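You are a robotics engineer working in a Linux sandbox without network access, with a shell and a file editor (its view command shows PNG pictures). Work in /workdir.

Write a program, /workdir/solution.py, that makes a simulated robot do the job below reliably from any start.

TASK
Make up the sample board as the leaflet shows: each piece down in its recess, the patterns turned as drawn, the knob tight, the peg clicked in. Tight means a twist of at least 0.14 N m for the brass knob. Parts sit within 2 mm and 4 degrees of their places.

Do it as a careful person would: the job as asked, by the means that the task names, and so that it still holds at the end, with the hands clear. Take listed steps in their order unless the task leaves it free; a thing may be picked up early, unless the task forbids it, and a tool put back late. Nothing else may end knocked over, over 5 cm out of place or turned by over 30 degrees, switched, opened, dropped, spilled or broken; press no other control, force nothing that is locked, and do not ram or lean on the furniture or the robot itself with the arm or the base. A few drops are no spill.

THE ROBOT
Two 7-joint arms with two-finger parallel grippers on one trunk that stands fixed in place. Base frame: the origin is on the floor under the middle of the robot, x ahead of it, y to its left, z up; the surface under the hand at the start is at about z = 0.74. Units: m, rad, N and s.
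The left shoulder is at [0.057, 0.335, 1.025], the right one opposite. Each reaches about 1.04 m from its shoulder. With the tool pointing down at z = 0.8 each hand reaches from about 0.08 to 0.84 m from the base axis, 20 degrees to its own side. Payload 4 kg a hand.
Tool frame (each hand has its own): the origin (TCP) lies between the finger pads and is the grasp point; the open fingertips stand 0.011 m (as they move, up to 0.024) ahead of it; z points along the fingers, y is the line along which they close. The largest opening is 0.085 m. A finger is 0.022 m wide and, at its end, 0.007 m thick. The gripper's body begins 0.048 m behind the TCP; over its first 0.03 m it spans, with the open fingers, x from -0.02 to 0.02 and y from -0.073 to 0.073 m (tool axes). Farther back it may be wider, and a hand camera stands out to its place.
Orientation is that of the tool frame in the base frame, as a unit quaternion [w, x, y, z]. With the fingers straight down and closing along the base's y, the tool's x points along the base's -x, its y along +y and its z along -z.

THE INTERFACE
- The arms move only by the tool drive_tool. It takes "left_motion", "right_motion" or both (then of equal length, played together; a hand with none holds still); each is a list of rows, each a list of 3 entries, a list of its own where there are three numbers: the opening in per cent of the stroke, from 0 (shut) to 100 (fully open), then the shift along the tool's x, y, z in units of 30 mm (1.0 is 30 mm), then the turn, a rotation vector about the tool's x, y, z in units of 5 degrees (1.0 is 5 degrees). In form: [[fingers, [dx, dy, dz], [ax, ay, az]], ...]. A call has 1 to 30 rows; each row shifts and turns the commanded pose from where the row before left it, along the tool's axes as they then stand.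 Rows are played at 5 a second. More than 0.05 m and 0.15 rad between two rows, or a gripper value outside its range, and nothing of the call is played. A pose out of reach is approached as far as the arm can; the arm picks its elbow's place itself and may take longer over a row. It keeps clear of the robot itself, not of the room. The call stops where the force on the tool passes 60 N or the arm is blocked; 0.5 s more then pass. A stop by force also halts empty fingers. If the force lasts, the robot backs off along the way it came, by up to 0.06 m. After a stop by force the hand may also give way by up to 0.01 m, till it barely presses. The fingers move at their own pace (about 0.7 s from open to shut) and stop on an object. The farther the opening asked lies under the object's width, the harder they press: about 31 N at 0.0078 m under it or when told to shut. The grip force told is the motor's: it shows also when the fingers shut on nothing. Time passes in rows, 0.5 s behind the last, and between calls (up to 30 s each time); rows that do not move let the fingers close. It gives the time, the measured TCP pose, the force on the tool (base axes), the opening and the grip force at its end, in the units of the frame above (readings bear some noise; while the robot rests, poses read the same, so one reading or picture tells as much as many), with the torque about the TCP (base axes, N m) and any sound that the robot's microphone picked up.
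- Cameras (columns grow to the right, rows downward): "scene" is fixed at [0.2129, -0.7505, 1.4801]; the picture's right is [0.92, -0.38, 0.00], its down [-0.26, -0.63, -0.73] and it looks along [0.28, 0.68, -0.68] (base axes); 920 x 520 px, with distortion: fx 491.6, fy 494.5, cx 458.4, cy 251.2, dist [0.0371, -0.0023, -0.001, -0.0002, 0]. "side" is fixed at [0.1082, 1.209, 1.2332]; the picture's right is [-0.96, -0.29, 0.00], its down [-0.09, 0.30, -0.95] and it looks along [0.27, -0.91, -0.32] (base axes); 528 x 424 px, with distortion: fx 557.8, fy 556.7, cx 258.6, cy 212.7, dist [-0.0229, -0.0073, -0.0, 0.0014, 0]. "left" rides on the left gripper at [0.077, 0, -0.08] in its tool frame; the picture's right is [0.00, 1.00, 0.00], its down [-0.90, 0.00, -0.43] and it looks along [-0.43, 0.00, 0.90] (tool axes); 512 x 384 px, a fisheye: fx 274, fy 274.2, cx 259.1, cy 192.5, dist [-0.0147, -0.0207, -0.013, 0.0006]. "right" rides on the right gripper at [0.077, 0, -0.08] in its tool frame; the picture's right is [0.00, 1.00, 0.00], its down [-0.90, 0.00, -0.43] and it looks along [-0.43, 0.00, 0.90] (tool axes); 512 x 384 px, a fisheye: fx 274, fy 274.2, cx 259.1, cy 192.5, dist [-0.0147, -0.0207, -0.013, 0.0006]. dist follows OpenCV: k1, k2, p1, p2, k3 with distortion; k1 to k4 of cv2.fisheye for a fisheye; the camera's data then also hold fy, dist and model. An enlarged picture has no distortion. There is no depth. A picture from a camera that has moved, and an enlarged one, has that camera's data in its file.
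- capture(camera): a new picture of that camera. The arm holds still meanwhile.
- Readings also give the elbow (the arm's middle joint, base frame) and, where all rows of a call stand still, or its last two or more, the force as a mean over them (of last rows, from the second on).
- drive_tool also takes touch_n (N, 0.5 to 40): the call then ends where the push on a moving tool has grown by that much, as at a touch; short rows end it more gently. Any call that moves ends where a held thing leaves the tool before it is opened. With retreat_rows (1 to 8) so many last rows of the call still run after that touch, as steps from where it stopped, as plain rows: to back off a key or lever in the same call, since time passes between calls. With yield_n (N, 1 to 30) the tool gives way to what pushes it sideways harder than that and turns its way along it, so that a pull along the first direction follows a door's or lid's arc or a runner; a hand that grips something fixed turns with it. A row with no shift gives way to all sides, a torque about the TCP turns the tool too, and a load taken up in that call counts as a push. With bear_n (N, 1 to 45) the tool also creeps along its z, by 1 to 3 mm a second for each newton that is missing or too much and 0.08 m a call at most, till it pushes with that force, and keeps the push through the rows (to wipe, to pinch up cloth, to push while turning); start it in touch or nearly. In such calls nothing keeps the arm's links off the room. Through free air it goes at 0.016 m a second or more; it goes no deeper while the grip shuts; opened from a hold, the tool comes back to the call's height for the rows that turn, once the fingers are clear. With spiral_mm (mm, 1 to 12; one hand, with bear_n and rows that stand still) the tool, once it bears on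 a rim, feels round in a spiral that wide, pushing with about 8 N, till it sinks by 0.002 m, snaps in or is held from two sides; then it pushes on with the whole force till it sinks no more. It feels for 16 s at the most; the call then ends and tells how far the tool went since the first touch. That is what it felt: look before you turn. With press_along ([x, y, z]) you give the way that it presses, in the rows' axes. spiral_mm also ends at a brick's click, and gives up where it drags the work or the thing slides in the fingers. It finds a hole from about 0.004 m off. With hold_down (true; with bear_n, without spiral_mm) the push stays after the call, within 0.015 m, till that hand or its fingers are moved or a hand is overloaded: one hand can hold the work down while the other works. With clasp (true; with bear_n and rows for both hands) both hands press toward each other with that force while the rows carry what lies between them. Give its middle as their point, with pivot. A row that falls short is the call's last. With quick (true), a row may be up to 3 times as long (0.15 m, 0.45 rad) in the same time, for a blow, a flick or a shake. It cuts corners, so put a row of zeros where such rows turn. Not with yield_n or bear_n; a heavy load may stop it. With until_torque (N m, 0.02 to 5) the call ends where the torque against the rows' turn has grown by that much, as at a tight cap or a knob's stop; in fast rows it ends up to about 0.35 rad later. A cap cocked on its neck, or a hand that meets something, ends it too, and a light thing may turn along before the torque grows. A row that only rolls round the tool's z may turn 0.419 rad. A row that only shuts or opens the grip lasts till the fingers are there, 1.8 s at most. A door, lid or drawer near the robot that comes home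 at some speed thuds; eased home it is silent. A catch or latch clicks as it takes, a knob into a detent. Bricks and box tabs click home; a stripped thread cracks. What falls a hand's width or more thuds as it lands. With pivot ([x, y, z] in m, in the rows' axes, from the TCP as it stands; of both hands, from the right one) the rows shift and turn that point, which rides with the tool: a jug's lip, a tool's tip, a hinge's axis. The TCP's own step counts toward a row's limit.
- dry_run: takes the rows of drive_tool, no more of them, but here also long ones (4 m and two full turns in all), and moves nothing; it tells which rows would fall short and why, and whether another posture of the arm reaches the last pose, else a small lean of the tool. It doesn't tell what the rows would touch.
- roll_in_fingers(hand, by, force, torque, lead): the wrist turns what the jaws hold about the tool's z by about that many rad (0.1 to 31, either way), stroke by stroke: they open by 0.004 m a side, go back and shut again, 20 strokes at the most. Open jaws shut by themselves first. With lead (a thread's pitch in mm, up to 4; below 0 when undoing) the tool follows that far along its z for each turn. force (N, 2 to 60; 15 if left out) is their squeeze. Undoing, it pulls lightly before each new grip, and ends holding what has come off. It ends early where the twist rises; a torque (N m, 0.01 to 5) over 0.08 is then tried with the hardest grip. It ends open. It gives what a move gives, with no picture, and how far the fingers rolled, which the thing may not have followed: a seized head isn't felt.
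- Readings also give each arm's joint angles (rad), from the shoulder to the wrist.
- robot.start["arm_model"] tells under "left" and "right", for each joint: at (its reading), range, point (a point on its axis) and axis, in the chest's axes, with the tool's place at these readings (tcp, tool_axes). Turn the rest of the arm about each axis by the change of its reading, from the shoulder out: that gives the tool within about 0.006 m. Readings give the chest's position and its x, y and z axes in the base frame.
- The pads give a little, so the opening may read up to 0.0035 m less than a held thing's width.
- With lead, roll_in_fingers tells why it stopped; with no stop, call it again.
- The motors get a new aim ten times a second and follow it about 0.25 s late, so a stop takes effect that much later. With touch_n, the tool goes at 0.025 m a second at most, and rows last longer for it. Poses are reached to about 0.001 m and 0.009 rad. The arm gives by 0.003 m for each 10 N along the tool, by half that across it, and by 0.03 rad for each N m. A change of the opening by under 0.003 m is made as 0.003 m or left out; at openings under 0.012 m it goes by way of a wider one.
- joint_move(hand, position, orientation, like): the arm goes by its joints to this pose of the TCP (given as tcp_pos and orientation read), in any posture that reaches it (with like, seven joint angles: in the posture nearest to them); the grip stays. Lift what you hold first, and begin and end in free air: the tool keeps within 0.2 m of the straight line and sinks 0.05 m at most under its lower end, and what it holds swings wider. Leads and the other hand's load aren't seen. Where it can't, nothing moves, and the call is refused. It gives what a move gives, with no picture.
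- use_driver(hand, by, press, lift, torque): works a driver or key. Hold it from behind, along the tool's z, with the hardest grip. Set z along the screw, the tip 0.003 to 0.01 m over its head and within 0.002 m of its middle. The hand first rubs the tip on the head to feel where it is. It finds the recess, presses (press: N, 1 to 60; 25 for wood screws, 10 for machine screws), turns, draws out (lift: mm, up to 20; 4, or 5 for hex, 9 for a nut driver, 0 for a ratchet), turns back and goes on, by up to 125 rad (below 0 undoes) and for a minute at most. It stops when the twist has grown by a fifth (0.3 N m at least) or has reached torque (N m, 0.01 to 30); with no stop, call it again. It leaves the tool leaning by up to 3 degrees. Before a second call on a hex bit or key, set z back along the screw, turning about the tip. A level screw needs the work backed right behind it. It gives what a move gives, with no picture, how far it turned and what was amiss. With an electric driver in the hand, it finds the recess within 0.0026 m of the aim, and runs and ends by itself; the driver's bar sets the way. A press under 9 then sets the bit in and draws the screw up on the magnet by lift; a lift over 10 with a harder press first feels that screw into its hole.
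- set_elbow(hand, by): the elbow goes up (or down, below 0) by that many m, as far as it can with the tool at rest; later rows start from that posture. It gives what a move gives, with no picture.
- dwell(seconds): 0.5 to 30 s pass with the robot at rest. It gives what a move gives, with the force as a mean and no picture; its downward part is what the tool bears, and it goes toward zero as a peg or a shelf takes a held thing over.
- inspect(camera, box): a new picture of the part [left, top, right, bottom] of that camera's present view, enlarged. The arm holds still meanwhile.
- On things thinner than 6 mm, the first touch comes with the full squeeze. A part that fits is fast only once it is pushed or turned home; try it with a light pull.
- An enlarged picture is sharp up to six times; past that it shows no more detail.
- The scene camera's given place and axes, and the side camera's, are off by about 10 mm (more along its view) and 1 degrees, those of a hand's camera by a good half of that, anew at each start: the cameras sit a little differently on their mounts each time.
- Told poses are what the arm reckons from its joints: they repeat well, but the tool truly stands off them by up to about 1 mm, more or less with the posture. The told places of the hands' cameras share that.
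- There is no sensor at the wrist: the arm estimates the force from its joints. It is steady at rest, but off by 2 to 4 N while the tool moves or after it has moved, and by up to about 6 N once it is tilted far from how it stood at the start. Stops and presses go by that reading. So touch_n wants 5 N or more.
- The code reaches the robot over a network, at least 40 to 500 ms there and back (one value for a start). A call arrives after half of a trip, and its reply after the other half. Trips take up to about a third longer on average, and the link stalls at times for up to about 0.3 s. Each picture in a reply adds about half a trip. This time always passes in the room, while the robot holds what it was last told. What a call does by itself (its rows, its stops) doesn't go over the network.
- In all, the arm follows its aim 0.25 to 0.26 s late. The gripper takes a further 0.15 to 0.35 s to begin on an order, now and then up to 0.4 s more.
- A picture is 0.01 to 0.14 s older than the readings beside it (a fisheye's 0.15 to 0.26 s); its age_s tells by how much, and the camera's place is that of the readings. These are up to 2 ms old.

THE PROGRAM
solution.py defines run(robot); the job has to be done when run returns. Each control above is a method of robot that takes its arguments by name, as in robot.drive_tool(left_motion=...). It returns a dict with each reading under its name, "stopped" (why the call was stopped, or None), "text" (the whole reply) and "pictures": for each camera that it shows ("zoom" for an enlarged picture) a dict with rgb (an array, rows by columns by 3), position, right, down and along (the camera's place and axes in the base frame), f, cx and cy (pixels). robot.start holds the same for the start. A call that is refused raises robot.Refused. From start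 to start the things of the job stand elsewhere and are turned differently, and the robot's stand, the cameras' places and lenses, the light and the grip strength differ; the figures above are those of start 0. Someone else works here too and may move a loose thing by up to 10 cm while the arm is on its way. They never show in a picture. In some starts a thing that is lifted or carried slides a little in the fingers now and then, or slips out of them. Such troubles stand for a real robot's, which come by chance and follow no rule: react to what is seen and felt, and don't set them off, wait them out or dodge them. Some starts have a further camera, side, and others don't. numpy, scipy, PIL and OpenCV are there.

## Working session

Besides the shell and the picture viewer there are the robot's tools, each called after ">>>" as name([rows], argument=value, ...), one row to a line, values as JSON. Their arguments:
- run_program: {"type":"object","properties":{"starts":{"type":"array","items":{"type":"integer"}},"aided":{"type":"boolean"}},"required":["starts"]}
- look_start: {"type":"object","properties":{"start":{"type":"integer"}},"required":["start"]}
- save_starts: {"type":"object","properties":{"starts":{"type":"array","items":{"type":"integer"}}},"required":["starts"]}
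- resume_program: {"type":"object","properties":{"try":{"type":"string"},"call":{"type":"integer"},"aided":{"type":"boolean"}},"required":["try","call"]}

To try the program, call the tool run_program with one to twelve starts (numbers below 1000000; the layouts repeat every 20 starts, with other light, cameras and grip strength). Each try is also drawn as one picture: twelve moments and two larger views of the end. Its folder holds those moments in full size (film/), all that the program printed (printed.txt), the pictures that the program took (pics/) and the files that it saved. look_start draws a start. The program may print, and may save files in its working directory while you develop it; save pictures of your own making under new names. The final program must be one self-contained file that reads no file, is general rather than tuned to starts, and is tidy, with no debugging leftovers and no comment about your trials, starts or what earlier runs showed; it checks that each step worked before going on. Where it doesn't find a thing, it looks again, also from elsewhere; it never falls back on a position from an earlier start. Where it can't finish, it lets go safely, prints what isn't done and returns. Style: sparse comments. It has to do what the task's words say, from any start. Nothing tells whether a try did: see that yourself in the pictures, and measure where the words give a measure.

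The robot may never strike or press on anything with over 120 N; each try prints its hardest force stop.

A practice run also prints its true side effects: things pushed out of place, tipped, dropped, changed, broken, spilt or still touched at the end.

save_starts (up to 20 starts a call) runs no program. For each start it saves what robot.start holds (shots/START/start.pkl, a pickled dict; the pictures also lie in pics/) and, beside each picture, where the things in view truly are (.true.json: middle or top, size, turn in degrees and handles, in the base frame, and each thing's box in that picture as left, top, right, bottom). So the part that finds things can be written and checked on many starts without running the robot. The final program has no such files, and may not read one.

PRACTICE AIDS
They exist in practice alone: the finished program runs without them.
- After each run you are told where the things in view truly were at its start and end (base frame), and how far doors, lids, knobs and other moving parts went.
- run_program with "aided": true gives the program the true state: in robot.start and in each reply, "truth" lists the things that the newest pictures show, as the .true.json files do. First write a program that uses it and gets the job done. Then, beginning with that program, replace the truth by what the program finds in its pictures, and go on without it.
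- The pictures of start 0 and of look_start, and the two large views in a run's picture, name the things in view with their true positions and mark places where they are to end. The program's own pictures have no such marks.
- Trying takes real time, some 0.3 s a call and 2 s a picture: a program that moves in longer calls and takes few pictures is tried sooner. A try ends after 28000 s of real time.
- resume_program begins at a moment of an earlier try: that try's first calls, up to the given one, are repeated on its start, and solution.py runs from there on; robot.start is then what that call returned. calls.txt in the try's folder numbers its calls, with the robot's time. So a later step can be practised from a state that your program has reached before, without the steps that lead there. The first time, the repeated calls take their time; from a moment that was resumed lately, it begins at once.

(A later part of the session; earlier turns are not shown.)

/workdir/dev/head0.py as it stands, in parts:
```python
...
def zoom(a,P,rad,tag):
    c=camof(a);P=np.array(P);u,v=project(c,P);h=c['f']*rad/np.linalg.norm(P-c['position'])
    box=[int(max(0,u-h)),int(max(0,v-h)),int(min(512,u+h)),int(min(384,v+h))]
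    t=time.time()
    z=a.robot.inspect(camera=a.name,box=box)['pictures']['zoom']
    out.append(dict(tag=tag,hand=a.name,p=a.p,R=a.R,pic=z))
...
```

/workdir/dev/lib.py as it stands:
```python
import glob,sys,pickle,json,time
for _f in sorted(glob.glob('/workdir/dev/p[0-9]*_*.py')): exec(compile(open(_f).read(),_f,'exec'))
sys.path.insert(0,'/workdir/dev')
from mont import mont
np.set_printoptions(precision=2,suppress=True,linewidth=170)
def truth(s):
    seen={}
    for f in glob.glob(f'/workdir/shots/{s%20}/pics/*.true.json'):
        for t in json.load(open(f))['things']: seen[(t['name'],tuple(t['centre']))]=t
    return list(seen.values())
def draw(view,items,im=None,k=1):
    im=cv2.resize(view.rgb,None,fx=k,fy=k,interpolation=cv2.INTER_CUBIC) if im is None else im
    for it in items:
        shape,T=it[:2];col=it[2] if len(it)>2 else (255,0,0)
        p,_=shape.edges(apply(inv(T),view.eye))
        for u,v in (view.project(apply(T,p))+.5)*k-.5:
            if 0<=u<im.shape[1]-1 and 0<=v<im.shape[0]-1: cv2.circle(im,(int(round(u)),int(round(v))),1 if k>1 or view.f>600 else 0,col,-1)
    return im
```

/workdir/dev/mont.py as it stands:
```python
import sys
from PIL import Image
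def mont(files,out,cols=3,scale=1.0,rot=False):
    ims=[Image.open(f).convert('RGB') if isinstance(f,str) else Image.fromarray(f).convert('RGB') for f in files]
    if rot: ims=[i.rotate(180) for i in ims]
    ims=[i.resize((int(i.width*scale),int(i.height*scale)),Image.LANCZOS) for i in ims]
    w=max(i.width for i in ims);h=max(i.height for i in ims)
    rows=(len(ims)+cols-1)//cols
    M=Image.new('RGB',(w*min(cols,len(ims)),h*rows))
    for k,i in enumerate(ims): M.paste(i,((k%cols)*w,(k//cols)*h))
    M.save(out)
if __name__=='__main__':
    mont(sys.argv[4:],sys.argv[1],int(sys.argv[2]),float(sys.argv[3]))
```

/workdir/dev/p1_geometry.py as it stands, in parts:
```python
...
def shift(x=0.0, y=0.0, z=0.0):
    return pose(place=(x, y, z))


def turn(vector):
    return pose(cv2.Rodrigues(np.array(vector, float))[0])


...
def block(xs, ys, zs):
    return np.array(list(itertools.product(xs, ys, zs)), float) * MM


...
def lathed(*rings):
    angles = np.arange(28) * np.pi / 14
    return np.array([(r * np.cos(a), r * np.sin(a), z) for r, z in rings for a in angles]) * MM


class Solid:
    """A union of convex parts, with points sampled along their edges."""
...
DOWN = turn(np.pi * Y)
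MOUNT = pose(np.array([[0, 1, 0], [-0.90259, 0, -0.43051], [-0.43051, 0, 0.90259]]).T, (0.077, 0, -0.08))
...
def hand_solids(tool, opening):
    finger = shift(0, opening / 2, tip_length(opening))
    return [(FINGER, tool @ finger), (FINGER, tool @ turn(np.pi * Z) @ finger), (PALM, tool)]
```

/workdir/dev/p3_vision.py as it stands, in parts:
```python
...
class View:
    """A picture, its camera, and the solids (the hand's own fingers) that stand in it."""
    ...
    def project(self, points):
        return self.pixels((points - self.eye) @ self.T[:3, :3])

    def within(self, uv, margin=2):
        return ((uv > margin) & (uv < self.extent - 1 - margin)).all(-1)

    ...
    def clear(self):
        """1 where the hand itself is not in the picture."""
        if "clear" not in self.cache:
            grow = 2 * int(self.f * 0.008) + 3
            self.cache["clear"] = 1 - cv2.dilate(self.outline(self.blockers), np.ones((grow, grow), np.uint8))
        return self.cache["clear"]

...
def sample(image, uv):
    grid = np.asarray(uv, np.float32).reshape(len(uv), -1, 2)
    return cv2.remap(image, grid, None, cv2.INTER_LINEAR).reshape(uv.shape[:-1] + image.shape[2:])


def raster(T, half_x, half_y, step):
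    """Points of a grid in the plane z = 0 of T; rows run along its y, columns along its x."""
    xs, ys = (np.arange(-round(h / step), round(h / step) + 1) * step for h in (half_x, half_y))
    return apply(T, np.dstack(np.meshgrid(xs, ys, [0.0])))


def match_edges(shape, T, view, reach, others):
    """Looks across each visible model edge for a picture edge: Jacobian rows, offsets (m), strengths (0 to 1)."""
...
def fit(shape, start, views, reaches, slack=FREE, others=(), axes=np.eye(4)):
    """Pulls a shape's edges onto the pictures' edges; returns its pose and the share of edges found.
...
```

```bash
cd /workdir/dev; cat >> lib.py <<'EOF'
def load(folder):
    LOG,extra=pickle.load(open(folder+'/log.pkl','rb'))
    fs=sorted(glob.glob(folder+'/pics/*zoom.png'),key=lambda f:int(f.split('/')[-1].split('_')[0]));out=[]
    for e,f in zip(LOG,fs):
        c=json.load(open(f[:-3]+'json'));c['rgb']=cv2.imread(f)[...,::-1].copy()
        v=View(c);v.tool=e['tool'];v.T=v.tool@MOUNT@e['correction'];v.blockers=hand_solids(v.tool,e['opening']);v.e=e;v.file=f;out.append(v)
    return out,extra
def survey(s):
    return load(glob.glob(f'/workdir/runs/00[567]_start{s}')[0])
EOF
cat > t5.py <<'EOF'
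from lib import *
import warnings;warnings.simplefilter('ignore')
ims=[]
for s in (4,9,10,12,16,19):
    V,B=survey(s);V=[v for v in V if v.e['tag']=='survey']
    P=raster(B['left'],.6,.3,.0014);L=[]
    for v in V:
        uv=v.project(P);a=sample(v.rgb,uv).astype('f4');a[~(v.within(uv)&(sample(v.clear(),uv)>0))]=np.nan;L.append(a)
    ims.append(np.nan_to_num(np.nanmedian(L,axis=0)).astype('u1')[::-1])
mont(ims,'/workdir/pics/a.png',2)
EOF
python3 t5.py
```

```text
(no output)
```

View /workdir/pics/a.png

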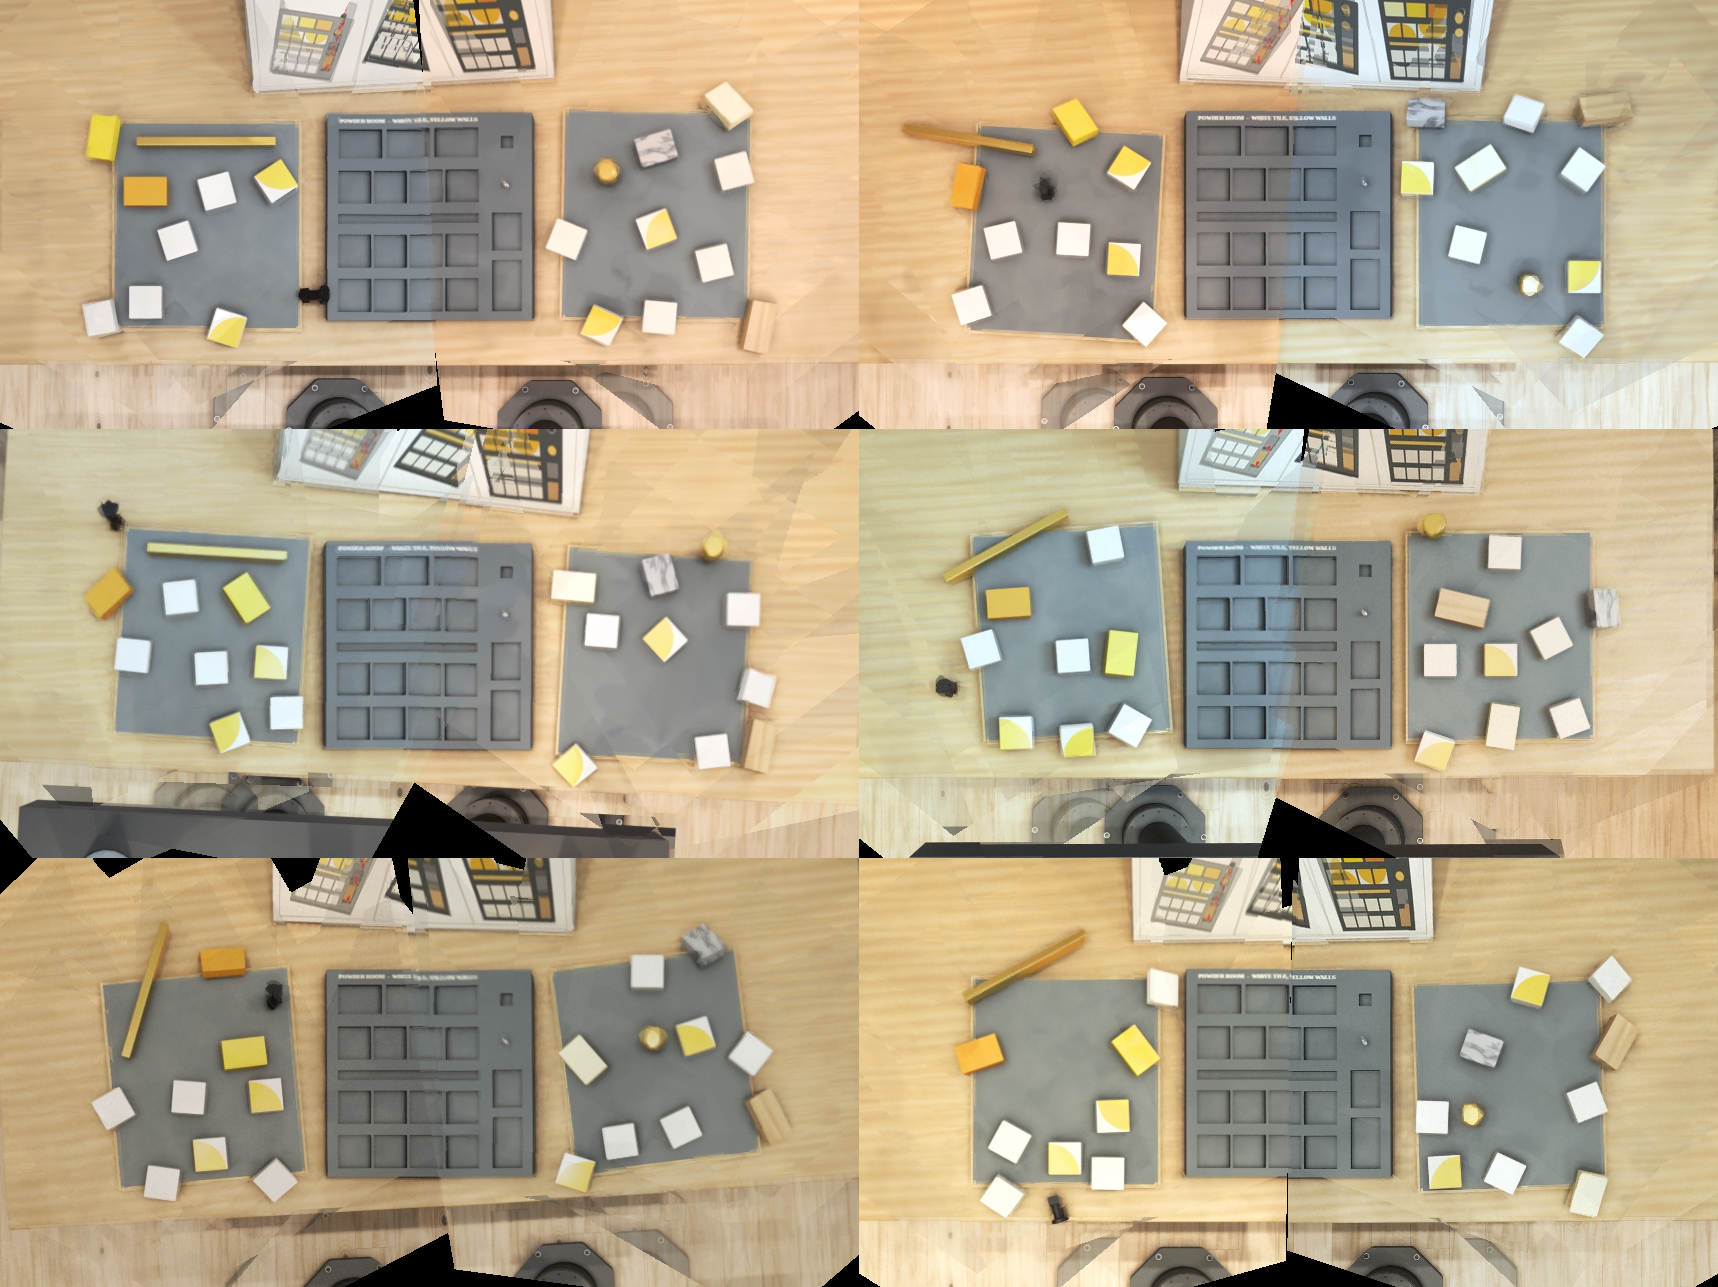

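```bash
cd /workdir/dev; export OMP_NUM_THREADS=1 OPENBLAS_NUM_THREADS=1; cat > t6.py <<'EOF'
from lib import *
V,B=survey(0);corr={v.e['hand']:v.e['correction'] for v in V}
def views(run,tag):
    out=[]
    for e in pickle.load(open(f'/workdir/runs/{run}_start0/out.pkl','rb')):
        if e['tag']==tag:
            v=View(e['pic']);v.T=v.T@corr[e['hand']];out.append(v)
    return out
def tune(make,x,T,vs):
    x=np.array(x,float)
    T,s=fit(make(x),T,vs,(8,6,5,4,3,2,1.5,1,1));print(T[:3,3]*1000,s)
    Ts=[T]*len(vs)
    def score(x,upd=False):
        sh=make(x);tot=0
        for i,v in enumerate(vs):
            Ti,_=fit(sh,Ts[i],[v],(1,.6,.4),(.001,.001,.00005,.003,.003,.01),axes=v.T)
            J,o,st=match_edges(sh,Ti,v,.0008,());tot+=np.mean(st*np.exp(-.5*(o/.0002)**2))
            if upd: Ts[i]=Ti
        return tot/len(vs)
    best=score(x,True)
    for d in (1,.5,.5,.25,.25,.1):
        for k in range(len(x)):
            for sg in (1,-1):
                y=x.copy();y[k]+=sg*d
                try: sc=score(y)
                except Exception: continue
                if sc>best: best,x=sc,y
    score(x,True);print(x,best,[t[:3,3]*1000 for t in Ts])
    return [draw(v,[(make(x),t)])[60:460,50:450] for v,t in zip(vs,Ts)]
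ims=tune(lambda x:Solid(lathed((x[0]-x[1],x[2]),(x[0],x[2]+x[1]),(x[0],14-x[3]),(x[0]-x[3],14)),lathed((x[4],x[5]),(x[4],x[2])),spacing=.0016),[14,2,0,2,8,-14],shift(.673,-.333,.754)@DOWN,views('003','knob'))
ims+=tune(lambda x:Solid(lathed((x[0],x[1]),(x[0],x[2])),lathed((x[3],x[4]),(x[3],x[1])),block((-x[5],x[5]),(-x[5],x[5]),(-19,x[4])),spacing=.0016),[12.5,14,19,8,-7,8],shift(.588,.419,.768)@turn(.5*Z),views('004','peg'))
mont(ims,'/workdir/pics/a.png',3,1,True)
EOF
python3 t6.py
```

```text
[ 676.13 -338.88  752.16] 0.5233646726649289
[ 14.75   2.    -0.1    2.1    8.   -14.5 ] 0.3714893968337796 [array([ 676.18, -338.94,  752.18]), array([ 676.2 , -339.61,  752.29]), array([ 676.49, -338.95,  752.31])]
[586.36 413.28 767.35] 0.49641596243533986
[11.   12.85 19.    7.5  -7.65  7.75] 0.3859851303655675 [array([586.7 , 413.03, 767.51]), array([586.29, 413.21, 767.2 ]), array([586.63, 413.51, 767.88])]
```

View /workdir/pics/a.png

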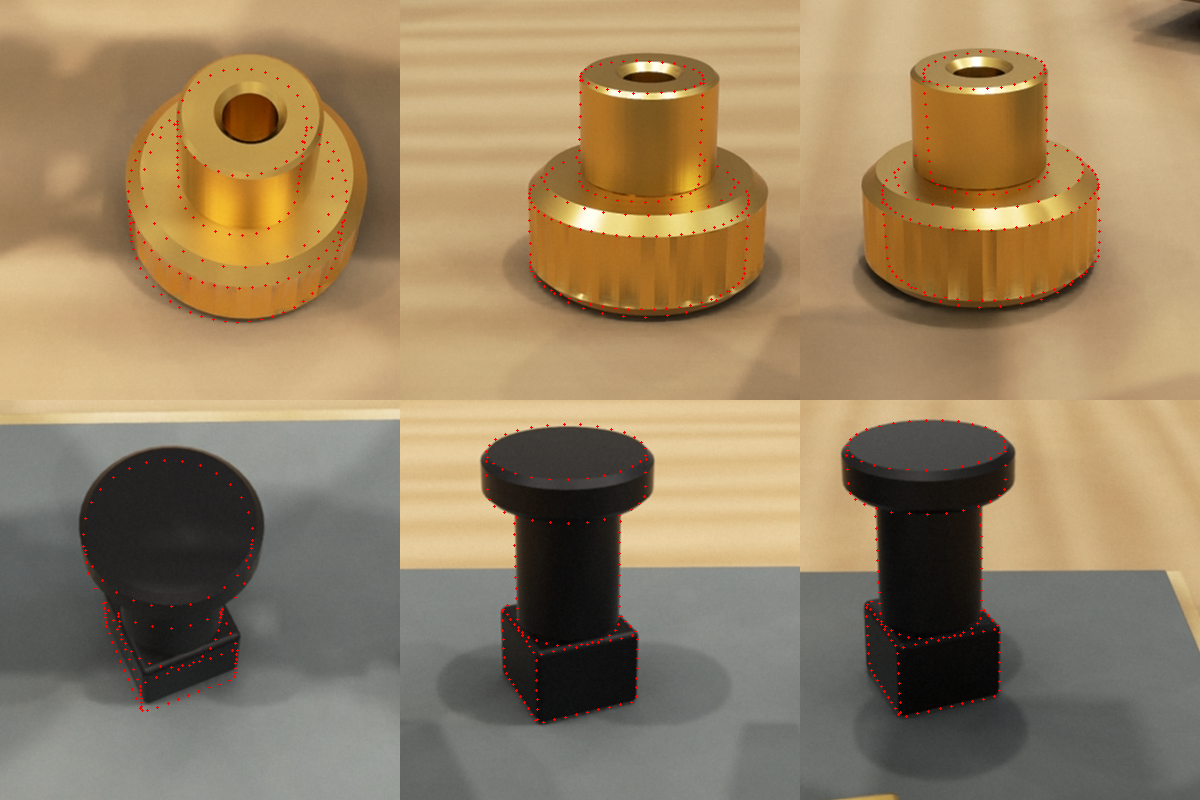

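```bash
cd /workdir && ls && ls dev runs && cat dev/p1_geometry.py dev/p2_kit.py
```

```text
dev
pics
runs
shots
solution.py
start0
dev:
base.py
cam.py
collect.py
fix0.pkl
head0.py
lib.py
mont.py
p1_geometry.py
p2_kit.py
p3_vision.py
p5_hand.py
t1.py
t2.py
t3.py
t4.py
t5.py
t6.py

runs:
002_start0
003_start0
004_start0
005_start0
005_start16
006_start1
006_start2
006_start3
006_start4
006_start5
006_start6
006_start7
006_start8
006_start9
007_start10
007_start11
007_start12
007_start13
007_start14
007_start15
007_start17
007_start18
007_start19
"""Makes up the sample board: finds the parts with the hand cameras and fits them step by step."""
import itertools

import cv2
import numpy as np
from scipy.optimize import least_squares, linear_sum_assignment
from scipy.spatial import ConvexHull
from scipy.spatial.transform import Rotation

MM = 1e-3
DEG = np.pi / 180
X, Y, Z = np.eye(3)


# ---------------------------------------------------------------- geometry

def pose(rotation=np.eye(3), place=(0, 0, 0)):
    T = np.eye(4)
    T[:3, :3], T[:3, 3] = rotation, place
    return T


def shift(x=0.0, y=0.0, z=0.0):
    return pose(place=(x, y, z))


def turn(vector):
    return pose(cv2.Rodrigues(np.array(vector, float))[0])


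def rotvec(T):
    return Rotation.from_matrix(T[:3, :3]).as_rotvec()


def inv(T):
    return pose(T[:3, :3].T, -T[:3, :3].T @ T[:3, 3])


def apply(T, points):
    return np.asarray(points) @ T[:3, :3].T + T[:3, 3]


def norm(v):
    return np.linalg.norm(v, axis=-1)


def unit(v):
    return v / (norm(v)[..., None] + 1e-12)


def wrap(angle, period=2 * np.pi):
    return (angle + period / 2) % period - period / 2


def heading(v):
    return np.arctan2(v[1], v[0])


def compass(angle):
    return np.array([np.cos(angle), np.sin(angle), 0.0])


def swing(a, b):
    """Shortest rotation vector that takes direction a to direction b."""
    axis = np.cross(a, b)
    return unit(axis) * np.arctan2(norm(axis), a @ b)


def tilt(T):
    return np.arccos(np.clip(T[2, 2], -1, 1))


def nudged(T, step):
    """T shifted by step[:3] and turned about its own origin by step[3:], in base axes."""
    return pose(turn(step[3:])[:3, :3] @ T[:3, :3], T[:3, 3] + step[:3])


def block(xs, ys, zs):
    return np.array(list(itertools.product(xs, ys, zs)), float) * MM


def slab(length, width, height):
    return block(*[(-s / 2, s / 2) for s in (length, width, height)])


def lathed(*rings):
    angles = np.arange(28) * np.pi / 14
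    return np.array([(r * np.cos(a), r * np.sin(a), z) for r, z in rings for a in angles]) * MM


class Solid:
    """A union of convex parts, with points sampled along their edges."""
    lit_outside = False

    def __init__(self, *parts, spacing=2.5 * MM):
        self.parts = parts
        self.corners = np.vstack(parts)
        self.size = np.ptp(self.corners, axis=0)
        self.planes, samples = [], []
        for index, vertices in enumerate(parts):
            hull = ConvexHull(vertices)
            self.planes.append(np.unique(hull.equations.round(6), axis=0))
            for a, neighbours in enumerate(hull.neighbors):
                for b in neighbours[neighbours > a]:
                    na, nb = hull.equations[[a, b], :3]
                    if na @ nb < 0.9999:
                        p, q = vertices[np.intersect1d(hull.simplices[a], hull.simplices[b])]
                        n = max(1, int(norm(q - p) / spacing))
                        samples += [np.r_[p + (q - p) * (k + 0.5) / n, unit(q - p), na, nb, index] for k in range(n)]
        self.points, self.tangents, self.na, self.nb, owner = np.split(np.array(samples), [3, 6, 9, 12], axis=1)
        self.owner = owner.ravel()
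        self.sharp = (self.na * self.nb).sum(1) < 0.8

    def hides(self, eye, points, owner=-1):
        """Which points lie behind the solid as seen from the eye (all in its own frame)."""
        hidden = np.zeros(len(points), bool)
        for index, planes in enumerate(self.planes):
            start = points @ planes[:, :3].T + planes[:, 3] + 0.05 * MM
            rate = (eye - points) @ planes[:, :3].T + 1e-12
            at = -start / rate
            enter = np.where(rate < 0, at, 0).max(1)
            leave = np.where(rate > 0, at, 1).min(1)
            hidden |= (enter < leave) & (owner != index)
        return hidden

    def edges(self, eye):
        ray = eye - self.points
        a, b = (ray * self.na).sum(1) > 0, (ray * self.nb).sum(1) > 0
        keep = np.flatnonzero((a != b) | (a & self.sharp))
        if len(self.parts) > 1:
            keep = keep[~self.hides(eye, self.points[keep], self.owner[keep])]
        return self.points[keep], self.tangents[keep]

    def distance(self, points):
        return np.min([(points @ p[:, :3].T + p[:, 3]).max(1) for p in self.planes], axis=0)


class Rims:
    """The rims of rectangular recesses in the plane z = 0; they are darker inside."""
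    lit_outside = True

    def __init__(self, rectangles):
        self.outlines = [np.array([(u + a * w / 2, v + b * h / 2, 0) for a, b in ((-1, -1), (1, -1), (1, 1), (-1, 1))]) * MM
                         for u, v, w, h in rectangles]
        samples = []
        for outline in self.outlines:
            for p, q in zip(outline, np.roll(outline, -1, axis=0)):
                along = np.linspace(0.1, 0.9, max(6, int(norm(q - p) / (5 * MM))))
                samples += [np.r_[p + (q - p) * t, unit(q - p)] for t in along]
        self.points, self.tangents = np.hsplit(np.array(samples), 2)

    def edges(self, eye):
        return self.points, self.tangents


# ---------------------------------------------------------------- the hand's shape

STROKE = 85 * MM
DOWN = turn(np.pi * Y)
MOUNT = pose(np.array([[0, 1, 0], [-0.90259, 0, -0.43051], [-0.43051, 0, 0.90259]]).T, (0.077, 0, -0.08))
FINGER = Solid(np.vstack([block((-11.5, 11.5), (-0.5, 7.5), (0.5,)), block((-11.5, 11.5), (-0.5, 13), (-19,)),
                          block((-11.5, 11.5), (-0.5, 16), (-38,))]),
               np.vstack([block((-14, 14), (3, 22), (-36,)), block((-20, 20), (1, 34), (-48, -62))]), spacing=4 * MM)
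PALM = Solid(block((-21, 21), (-66, 66), (-48, -80)), lathed((38, -72), (48, -110), (48, -330)),
             block((40, 108), (-28, 28), (-72, -135)), spacing=15 * MM)


def tip_length(opening):
    """How far the fingertips stand ahead of the TCP; they swing on links."""
    return np.sqrt(0.0571 ** 2 - (opening / 2 - 0.0058) ** 2) - 0.033


def hand_solids(tool, opening):
    finger = shift(0, opening / 2, tip_length(opening))
    return [(FINGER, tool @ finger), (FINGER, tool @ turn(np.pi * Z) @ finger), (PALM, tool)]


# ---------------------------------------------------------------- the kit (mm; u right and v up in the leaflet's plan)

BOARD_HEIGHT, RECESS_DEPTH, MAT_HEIGHT, STUD_HEIGHT = 19 * MM, 5 * MM, 9 * MM, 12 * MM
BOARD = Solid(block((-143, 143), (-145, 145), (-19, 0)), spacing=0.02)
TILE, PAINT = Solid(slab(45, 45, 12)), Solid(slab(60, 40, 12))
SHAPES = {
    "white": TILE, "patterned": TILE, "cream": PAINT, "yellow": PAINT, "orange": PAINT,
    "trim": Solid(slab(195, 12, 12), spacing=3.9 * MM),
    "marble": Solid(slab(52, 40, 12)),
    "wood": Solid(slab(70, 40, 12)),
    "knob": Solid(lathed((12, 0), (14, 2), (14, 12), (12, 14)), lathed((8, -14), (8, 0)), spacing=1.6 * MM),
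    "peg": Solid(lathed((13, 13), (13, 19)), lathed((8, -7), (8, 13)), block((-8, 8), (-8, 8), (-19, -7)),
                 spacing=1.6 * MM),
}
COLUMNS = (-105, -55, -5, 45)
RIMS = Rims([(u, 103, 61.7, 41.7) for u in (-97, -30, 37)]
            + [(u, v, 46.7, 46.7) for v in (42, -48, -110) for u in COLUMNS]
            + [(-30, -3, 196.6, 13.7), (108, -22, 41.7, 53.7), (108, -97.5, 41.7, 71.7), (108, 103, 17.6, 17.6)])
```

```bash
cd /workdir && cat dev/p3_vision.py dev/p5_hand.py
```

```text
# ---------------------------------------------------------------- pictures

class View:
    """A picture, its camera, and the solids (the hand's own fingers) that stand in it."""

    def __init__(self, picture):
        axes = np.column_stack([picture[k] for k in ("right", "down", "along")])
        self.T = pose(Rotation.from_matrix(axes).as_matrix(), picture["position"])
        self.tool, self.blockers = None, []
        self.rgb = np.asarray(picture["rgb"], np.uint8)
        self.f = picture["f"]
        self.focal = np.array([self.f, picture.get("fy", self.f)])
        self.centre = np.array([picture["cx"], picture["cy"]])
        self.model, self.dist = picture.get("model"), picture.get("dist")
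        self.extent = np.array(self.rgb.shape[1::-1])
        self.cache = {}

    @property
    def eye(self):
        return self.T[:3, 3]

    def pixels(self, local):
        """Pixels of points given in the camera's own frame."""
        xy, depth = local[..., :2], np.maximum(local[..., 2], 1e-4)
        radius = norm(xy) + 1e-12
        out = radius / depth
        if self.model == "fisheye":
            angle = np.arctan(out)
            out = np.where(angle < 1.0, angle * np.polyval([*self.dist[::-1], 1], angle ** 2), 9.0)
        elif self.model:
            out = out * np.polyval([self.dist[1], self.dist[0], 1], np.minimum(out, 1.5) ** 2)
        return xy * (out / radius)[..., None] * self.focal + self.centre

    def project(self, points):
        return self.pixels((points - self.eye) @ self.T[:3, :3])

    def within(self, uv, margin=2):
        return ((uv > margin) & (uv < self.extent - 1 - margin)).all(-1)

    def unblocked(self, points, others=()):
        free = self.within(self.project(points))
        for solid, T in itertools.chain(self.blockers, others):
            back = inv(T)
            free[free] = ~solid.hides(apply(back, self.eye), apply(back, points[free]))
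        return free

    def outline(self, solids):
        mask = np.zeros(self.rgb.shape[:2], np.uint8)
        for solid, T in solids:
            for part in solid.parts:
                points = apply(T, part)
                if ((points - self.eye) @ self.T[:3, 2]).min() > 5 * MM:
                    hull = cv2.convexHull(np.round(self.project(points) * 4).astype(np.int32))
                    cv2.fillConvexPoly(mask, hull, 1, shift=2)
        return mask

    def clear(self):
        """1 where the hand itself is not in the picture."""
        if "clear" not in self.cache:
            grow = 2 * int(self.f * 0.008) + 3
            self.cache["clear"] = 1 - cv2.dilate(self.outline(self.blockers), np.ones((grow, grow), np.uint8))
        return self.cache["clear"]

    def sees(self, points):
        uv = self.project(points)
        return self.within(uv) & (sample(self.clear(), uv) > 0)

    def lab(self):
        if "lab" not in self.cache:
            self.cache["lab"] = cv2.cvtColor(self.rgb.astype(np.float32) / 255, cv2.COLOR_RGB2Lab)
        return self.cache["lab"]

    def gradients(self, level):
        """Channels: the colour gradient at twice its angle (2), and the lightness gradient (2)."""
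        if level not in self.cache:
            blurred = cv2.GaussianBlur(self.lab(), (0, 0), 0.7 * 2 ** level)
            gx, gy = (cv2.Scharr(blurred, -1, a, 1 - a, scale=1.6 ** level / 32) for a in (1, 0))
            self.cache[level] = np.dstack([(gx * gx - gy * gy).sum(2), 2 * (gx * gy).sum(2), gx[..., 0], gy[..., 0]])
        return self.cache[level]


def sample(image, uv):
    grid = np.asarray(uv, np.float32).reshape(len(uv), -1, 2)
    return cv2.remap(image, grid, None, cv2.INTER_LINEAR).reshape(uv.shape[:-1] + image.shape[2:])


def raster(T, half_x, half_y, step):
    """Points of a grid in the plane z = 0 of T; rows run along its y, columns along its x."""
    xs, ys = (np.arange(-round(h / step), round(h / step) + 1) * step for h in (half_x, half_y))
    return apply(T, np.dstack(np.meshgrid(xs, ys, [0.0])))


def match_edges(shape, T, view, reach, others):
    """Looks across each visible model edge for a picture edge: Jacobian rows, offsets (m), strengths (0 to 1)."""
    points, tangents = shape.edges(apply(inv(T), view.eye))
    points, tangents = apply(T, points), tangents @ T[:3, :3].T
    keep = view.sees(points) if len(points) else np.zeros(0, bool)
    for solid, place in others:
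        back = inv(place)
        keep[keep] = ~solid.hides(apply(back, view.eye), apply(back, points[keep]))
    points, tangents = points[keep], tangents[keep]
    if len(points) < 6:
        return np.zeros((0, 6)), np.zeros(0), np.zeros(0)
    across = np.cross(unit(points - view.eye), tangents)
    weight = norm(across)
    across = unit(across)
    uv = view.project(points)
    along = unit(view.project(points + 1e-4 * tangents) - uv)
    normal = along[:, ::-1] * (1, -1)
    scale = ((view.project(points + 1e-4 * across) - uv) * normal).sum(1) / 1e-4
    normal *= np.sign(scale)[:, None]
    scale = np.abs(scale) + 1e-6
    span = max(reach * np.median(scale), 2.5)
    steps = np.linspace(-span, span, 21)
    level = int(np.clip(np.log2(span / 5), 0, 2))
    g = sample(view.gradients(level), uv[:, None] + normal[:, None] * steps[:, None])
    nx, ny = normal[:, :1], normal[:, 1:]
    if shape.lit_outside:
        response = 4 * np.maximum(g[..., 2] * nx + g[..., 3] * ny, 0)
    else:
        response = np.sqrt(np.maximum(g[..., 0] * (nx * nx - ny * ny) + g[..., 1] * 2 * nx * ny, 0))
    before, middle, after = response[:, :-2], response[:, 1:-1], response[:, 2:]
    strength = (middle >= before) * (middle > after) * middle ** 2 / (middle ** 2 + 2.0 ** 2)
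    best = (np.arange(len(points)), (strength * (1 - 0.5 * (steps[1:-1] / span) ** 2)).argmax(1))
    bend = np.minimum(before[best] + after[best] - 2 * middle[best], -1e-6)
    found = steps[1:-1][best[1]] + np.clip((before[best] - after[best]) / (2 * bend), -0.5, 0.5) * span / 10
    jacobian = np.hstack([across, np.cross(points - T[:3, 3], across)])
    long_enough = weight > 0.3
    return jacobian[long_enough], (found / scale)[long_enough], strength[best][long_enough]


FREE = (0.02, 0.02, 0.02, 0.5, 0.5, 0.5)
LEVEL = (0.02, 0.02, 1e-5, 1e-4, 1e-4, 0.5)


def fit(shape, start, views, reaches, slack=FREE, others=(), axes=np.eye(4)):
    """Pulls a shape's edges onto the pictures' edges; returns its pose and the share of edges found.

    slack: how far the pose is expected to lie from start, along and about the given axes."""
    T, total, support = start, np.zeros(6), 0.0
    prior = np.kron(np.eye(2), axes[:3, :3].T) / np.array(slack)[:, None]
    prior = prior.T @ prior
    for reach in np.array(reaches) * MM:
        J, offset, strength = map(np.concatenate, zip(*[match_edges(shape, T, v, reach, others) for v in views]))
        if len(offset) < 15:
            return start, 0.0
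        step = np.zeros(6)
        for width in (0.6 * reach, 0.35 * reach, 0.25 * reach):
            w = strength / (1 + ((offset - J @ step) / width) ** 2) ** 2 / (3 * width) ** 2
            step = np.linalg.solve((J.T * w) @ J + prior, (J.T * w) @ offset - prior @ total)
        T, total = nudged(T, step), total + step
        support = np.mean(strength * np.exp(-0.5 * ((offset - J @ step) / (0.7 * MM)) ** 2))
    return T, support


def find_board(view, guess, span, yaws):
    """Matches the pattern of recesses within span of a guess; returns the pose in this view and its support."""
    step = 2.5 * MM
    frame = shift(*guess[:3, 3])
    points = raster(frame, span + 0.2, span + 0.2, step / 2)
    uv = view.project(points)
    lab = sample(view.lab(), uv)
    grey = view.within(uv) & (sample(view.clear(), uv) > 0) & (lab[..., 2] < 14) & (lab[..., 0] < 72)
    grey = cv2.erode(grey.astype(np.uint8), np.ones((7, 7), np.uint8))
    lines = np.minimum(cv2.morphologyEx(lab[..., 0], cv2.MORPH_BLACKHAT, np.ones((9, 9), np.uint8)), 8)
    lines = cv2.GaussianBlur(np.where(grey, lines, -1).astype(np.float32), (0, 0), 1.5)[::2, ::2]
    matches = []
    for yaw, scale in itertools.product(heading(guess[:3, 0]) + np.array(yaws) * DEG, (0.95, 1, 1.05)):
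        template = np.zeros((161, 161), np.float32)
        for outline in RIMS.outlines:
            corners = apply(turn(yaw * Z), outline)[:, :2] * scale / step + 80
            cv2.polylines(template, [np.round(corners * 8).astype(np.int32)], True, 1, shift=3)
        template = cv2.GaussianBlur(template, (0, 0), 1) - 0.85 * cv2.GaussianBlur(template, (0, 0), 5)
        _, score, _, (column, row) = cv2.minMaxLoc(cv2.matchTemplate(lines, template, cv2.TM_CCORR))
        centre = view.eye + (points[2 * (row + 80), 2 * (column + 80)] - view.eye) / scale
        matches.append((score / scale, shift(*centre) @ turn(yaw * Z)))
    matches.sort(key=lambda m: -m[0])
    fits = [fit(RIMS, T, [view], (8, 6, 4, 3, 2, 1.5, 1), (0.02, 0.02, 0.02, 0.02, 0.02, 0.1)) for _, T in matches[:4]]
    return max(fits, key=lambda f: f[1])


# ---------------------------------------------------------------- the arms

UPPER_ARM, FOREARM, WRIST_TO_TCP = 0.4208, 0.3143, 0.3095
ROLL_LIMIT = np.pi + 0.12


class Trouble(Exception):
    """A step did not work out."""


def tool_pose(place, facing, lean=(0, 0, 0)):
    """The tool pointing down with its camera toward the heading `facing`, then leant by a rotation vector."""
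    return shift(*place) @ turn(lean) @ turn((facing + np.pi) * Z) @ DOWN


def lean_and_facing(T):
    lean = swing(-Z, T[:3, 2])
    return lean, heading(turn(-lean)[:3, :3] @ T[:3, 0])


class Hand:
    def __init__(self, robot, name):
        self.robot, self.name = robot, name
        self.side = 1 if name == "left" else -1
        self.shoulder = np.add(robot.start["chest position"], robot.start["arm_model"][name]["point"][1])
        self.correction = np.eye(4)
        self.biases = [np.zeros(3)]
        self.read(robot.start)
        self.aim, self.width = self.at, STROKE

    def read(self, reply):
        w, x, y, z = reply[f"{self.name}_orientation"]
        self.reading = pose(Rotation.from_quat([x, y, z, w]).as_matrix(), reply[f"{self.name}_tcp_pos"])
        self.at = nudged(self.reading, np.r_[0, 0, 0, np.mean(self.biases, axis=0)])
        self.opening = reply[f"{self.name}_opening"]
        self.force = np.array(reply[f"{self.name}_force"])
        self.torque = np.array(reply[f"{self.name}_torque"])
        self.last_joint = -self.side * reply[f"{self.name}_joint angles"][6]

    def posture(self, T):
        """Stretch of the arm, bend of the wrist and roll of the last joint, with the elbow up."""
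        arm = apply(T, -WRIST_TO_TCP * Z) - self.shoulder
        stretch, out = norm(arm), unit(arm)
        cos = np.clip((stretch ** 2 + FOREARM ** 2 - UPPER_ARM ** 2) / (2 * stretch * FOREARM), -1, 1)
        forearm = (cos * out - np.sqrt(1 - cos ** 2) * unit(Z - out[2] * out)) @ T[:3, :3]
        return stretch, np.arccos(np.clip(forearm[2], -1, 1)), heading(forearm)

    def strain(self, T):
        """0 for an easy pose, infinite for one out of reach."""
        stretch, bend, roll = self.posture(T)
        if not (0.27 < stretch < 0.722 and 0.2 < bend < 1.95):
            return np.inf
        return max(0, stretch - 0.69) / 0.03 + max(0, abs(roll) - 2.6) / 0.5 + max(0, 0.5 - bend) / 0.2

    def route(self, goals, step=0.045, spin=0.14):
        """Poses row by row through the goals, turning the way round that the last joint allows."""
        poses, start = [], self.aim
        roll = self.last_joint + wrap(self.posture(start)[2] - self.last_joint)
        for goal in goals:
            (lean0, facing0), (lean1, facing1) = lean_and_facing(start), lean_and_facing(goal)
            way = goal[:3, 3] - start[:3, 3]

            def between(t, turned):
                return tool_pose(start[:3, 3] + t * way, facing0 + turned, lean0 + t * (lean1 - lean0))

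            options = []
            for sweep in wrap(facing1 - facing0) + np.array([0, 2, -2]) * np.pi:
                rolls = np.unwrap([roll] + [self.posture(between(t, t * sweep))[2] for t in np.linspace(0, 1, 9)])
                beyond = abs(rolls[-1]) > (ROLL_LIMIT + 0.25 if abs(sweep) < 0.3 and norm(way[:2]) < 0.06 else np.pi)
                options.append((beyond, abs(sweep), sweep, rolls[-1]))
            _, _, sweep, roll = min(options)
            leaning = norm(lean1 - lean0)
            n = int(max(norm(way) / step, leaning / (0.7 * spin))) + 1
            blended = np.clip(sweep, -(n * spin - leaning), n * spin - leaning)
            rolling = int(np.ceil(abs(sweep - blended) / (2.7 * spin)))
            steps = [(1 / n, blended / n)] * n
            steps[n // 2:n // 2] = [(0, (sweep - blended) / max(rolling, 1))] * rolling
            poses += [between(t, turned) for t, turned in np.cumsum(steps, axis=0)]
            start = goal
        return poses

    def rows(self, poses):
        steps = [inv(a) @ b for a, b in zip([self.aim] + poses, poses)]
        percent = float(np.clip(100 * self.width / STROKE, 0, 100))
        return [[percent, (s[:3, 3] / 0.03).round(6).tolist(), (rotvec(s) / (5 * DEG)).round(6).tolist()] for s in steps]

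    def play(self, poses, **options):
        """Drives through the poses and returns the last reply."""
        for first in range(0, len(poses), 30):
            chunk = poses[first:first + 30]
            reply = self.robot.drive_tool(**{f"{self.name}_motion": self.rows(chunk)}, **options)
            self.read(reply)
            miss = np.r_[self.at[:3, 3] - chunk[-1][:3, 3], rotvec(self.at @ inv(chunk[-1]))]
            if reply["stopped"] or "bear_n" in options or norm(miss[:3]) > 4 * MM or norm(miss[3:]) > 0.04:
                self.aim = self.at
                break
            # Rows add to the commanded pose, about which the reached pose scatters.
            self.aim = nudged(chunk[-1], 0.3 * miss)
        return reply

    def move(self, *goals, step=0.045, spin=0.14):
        for _ in range(2):
            reply = self.play(self.route(goals, step, spin))
            gap = inv(goals[-1]) @ self.at
            if norm(gap[:3, 3]) < 4 * MM and norm(rotvec(gap)) < 0.04:
                return
            if reply["stopped"] or norm(gap[:3, 3]) > 0.03:
                break
            goals = goals[-1:]
        raise Trouble(f"the {self.name} hand did not get there ({reply['stopped']})")

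    def feel(self, goal, force=5.0, step=2 * MM):
        """Goes toward the goal until something is touched; tells whether it was."""
        return bool(self.play(self.route([goal], step, 0.03), touch_n=force)["stopped"])

    def grip(self, width, rows=1):
        self.width = width
        return self.play([self.aim] * rows)

    def camera(self, tool):
        return tool @ MOUNT @ self.correction

    def look(self, point, radius):
        """An enlarged picture of what lies within the radius about a point."""
        wide = View(self.robot.start["pictures"][self.name])
        local = apply(inv(self.camera(self.at)), point)
        middle, half = wide.pixels(local), wide.f * np.arctan(radius / norm(local))
        middle = np.clip(middle, half, wide.extent - half)
        box = [int(v) for v in np.r_[middle - half, middle + half]]
        picture = self.robot.inspect(camera=self.name, box=box)["pictures"]["zoom"]
        view = View(picture)
        # The camera's axes are told more finely than the tool's.
        view.tool = pose(view.T[:3, :3] @ MOUNT[:3, :3].T, self.at[:3, 3])
        self.biases.append(rotvec(view.tool @ inv(self.reading)))
        view.T, view.blockers = self.camera(view.tool), hand_solids(view.tool, self.opening)
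        return view

    def within_reach(self, T):
        """The pose, drawn toward the shoulder as far as need be."""
        inward = unit((self.shoulder - T[:3, 3]) * (1, 1, 0))
        for _ in range(60):
            if self.posture(T)[0] > 0.705:
                T = shift(*0.01 * inward) @ T
        return T

    def over(self, place, roll):
        """The tool upright at a place, its last joint at the given roll."""
        return self.within_reach(tool_pose(place, heading(place - self.shoulder) + roll))

    def rise(self, height):
        if self.aim[2, 3] < height - 3 * MM:
            self.move(self.within_reach(shift(z=height - self.aim[2, 3]) @ self.aim))

    def park(self):
        place = self.shoulder + (0.3, 0.21 * self.side, -0.02)
        if norm(self.aim[:3, 3] - place) > 0.02:
            self.rise(place[2] - 0.12)
            self.move(self.over(place, np.clip(self.last_joint, -2.5, 2.5)))
```

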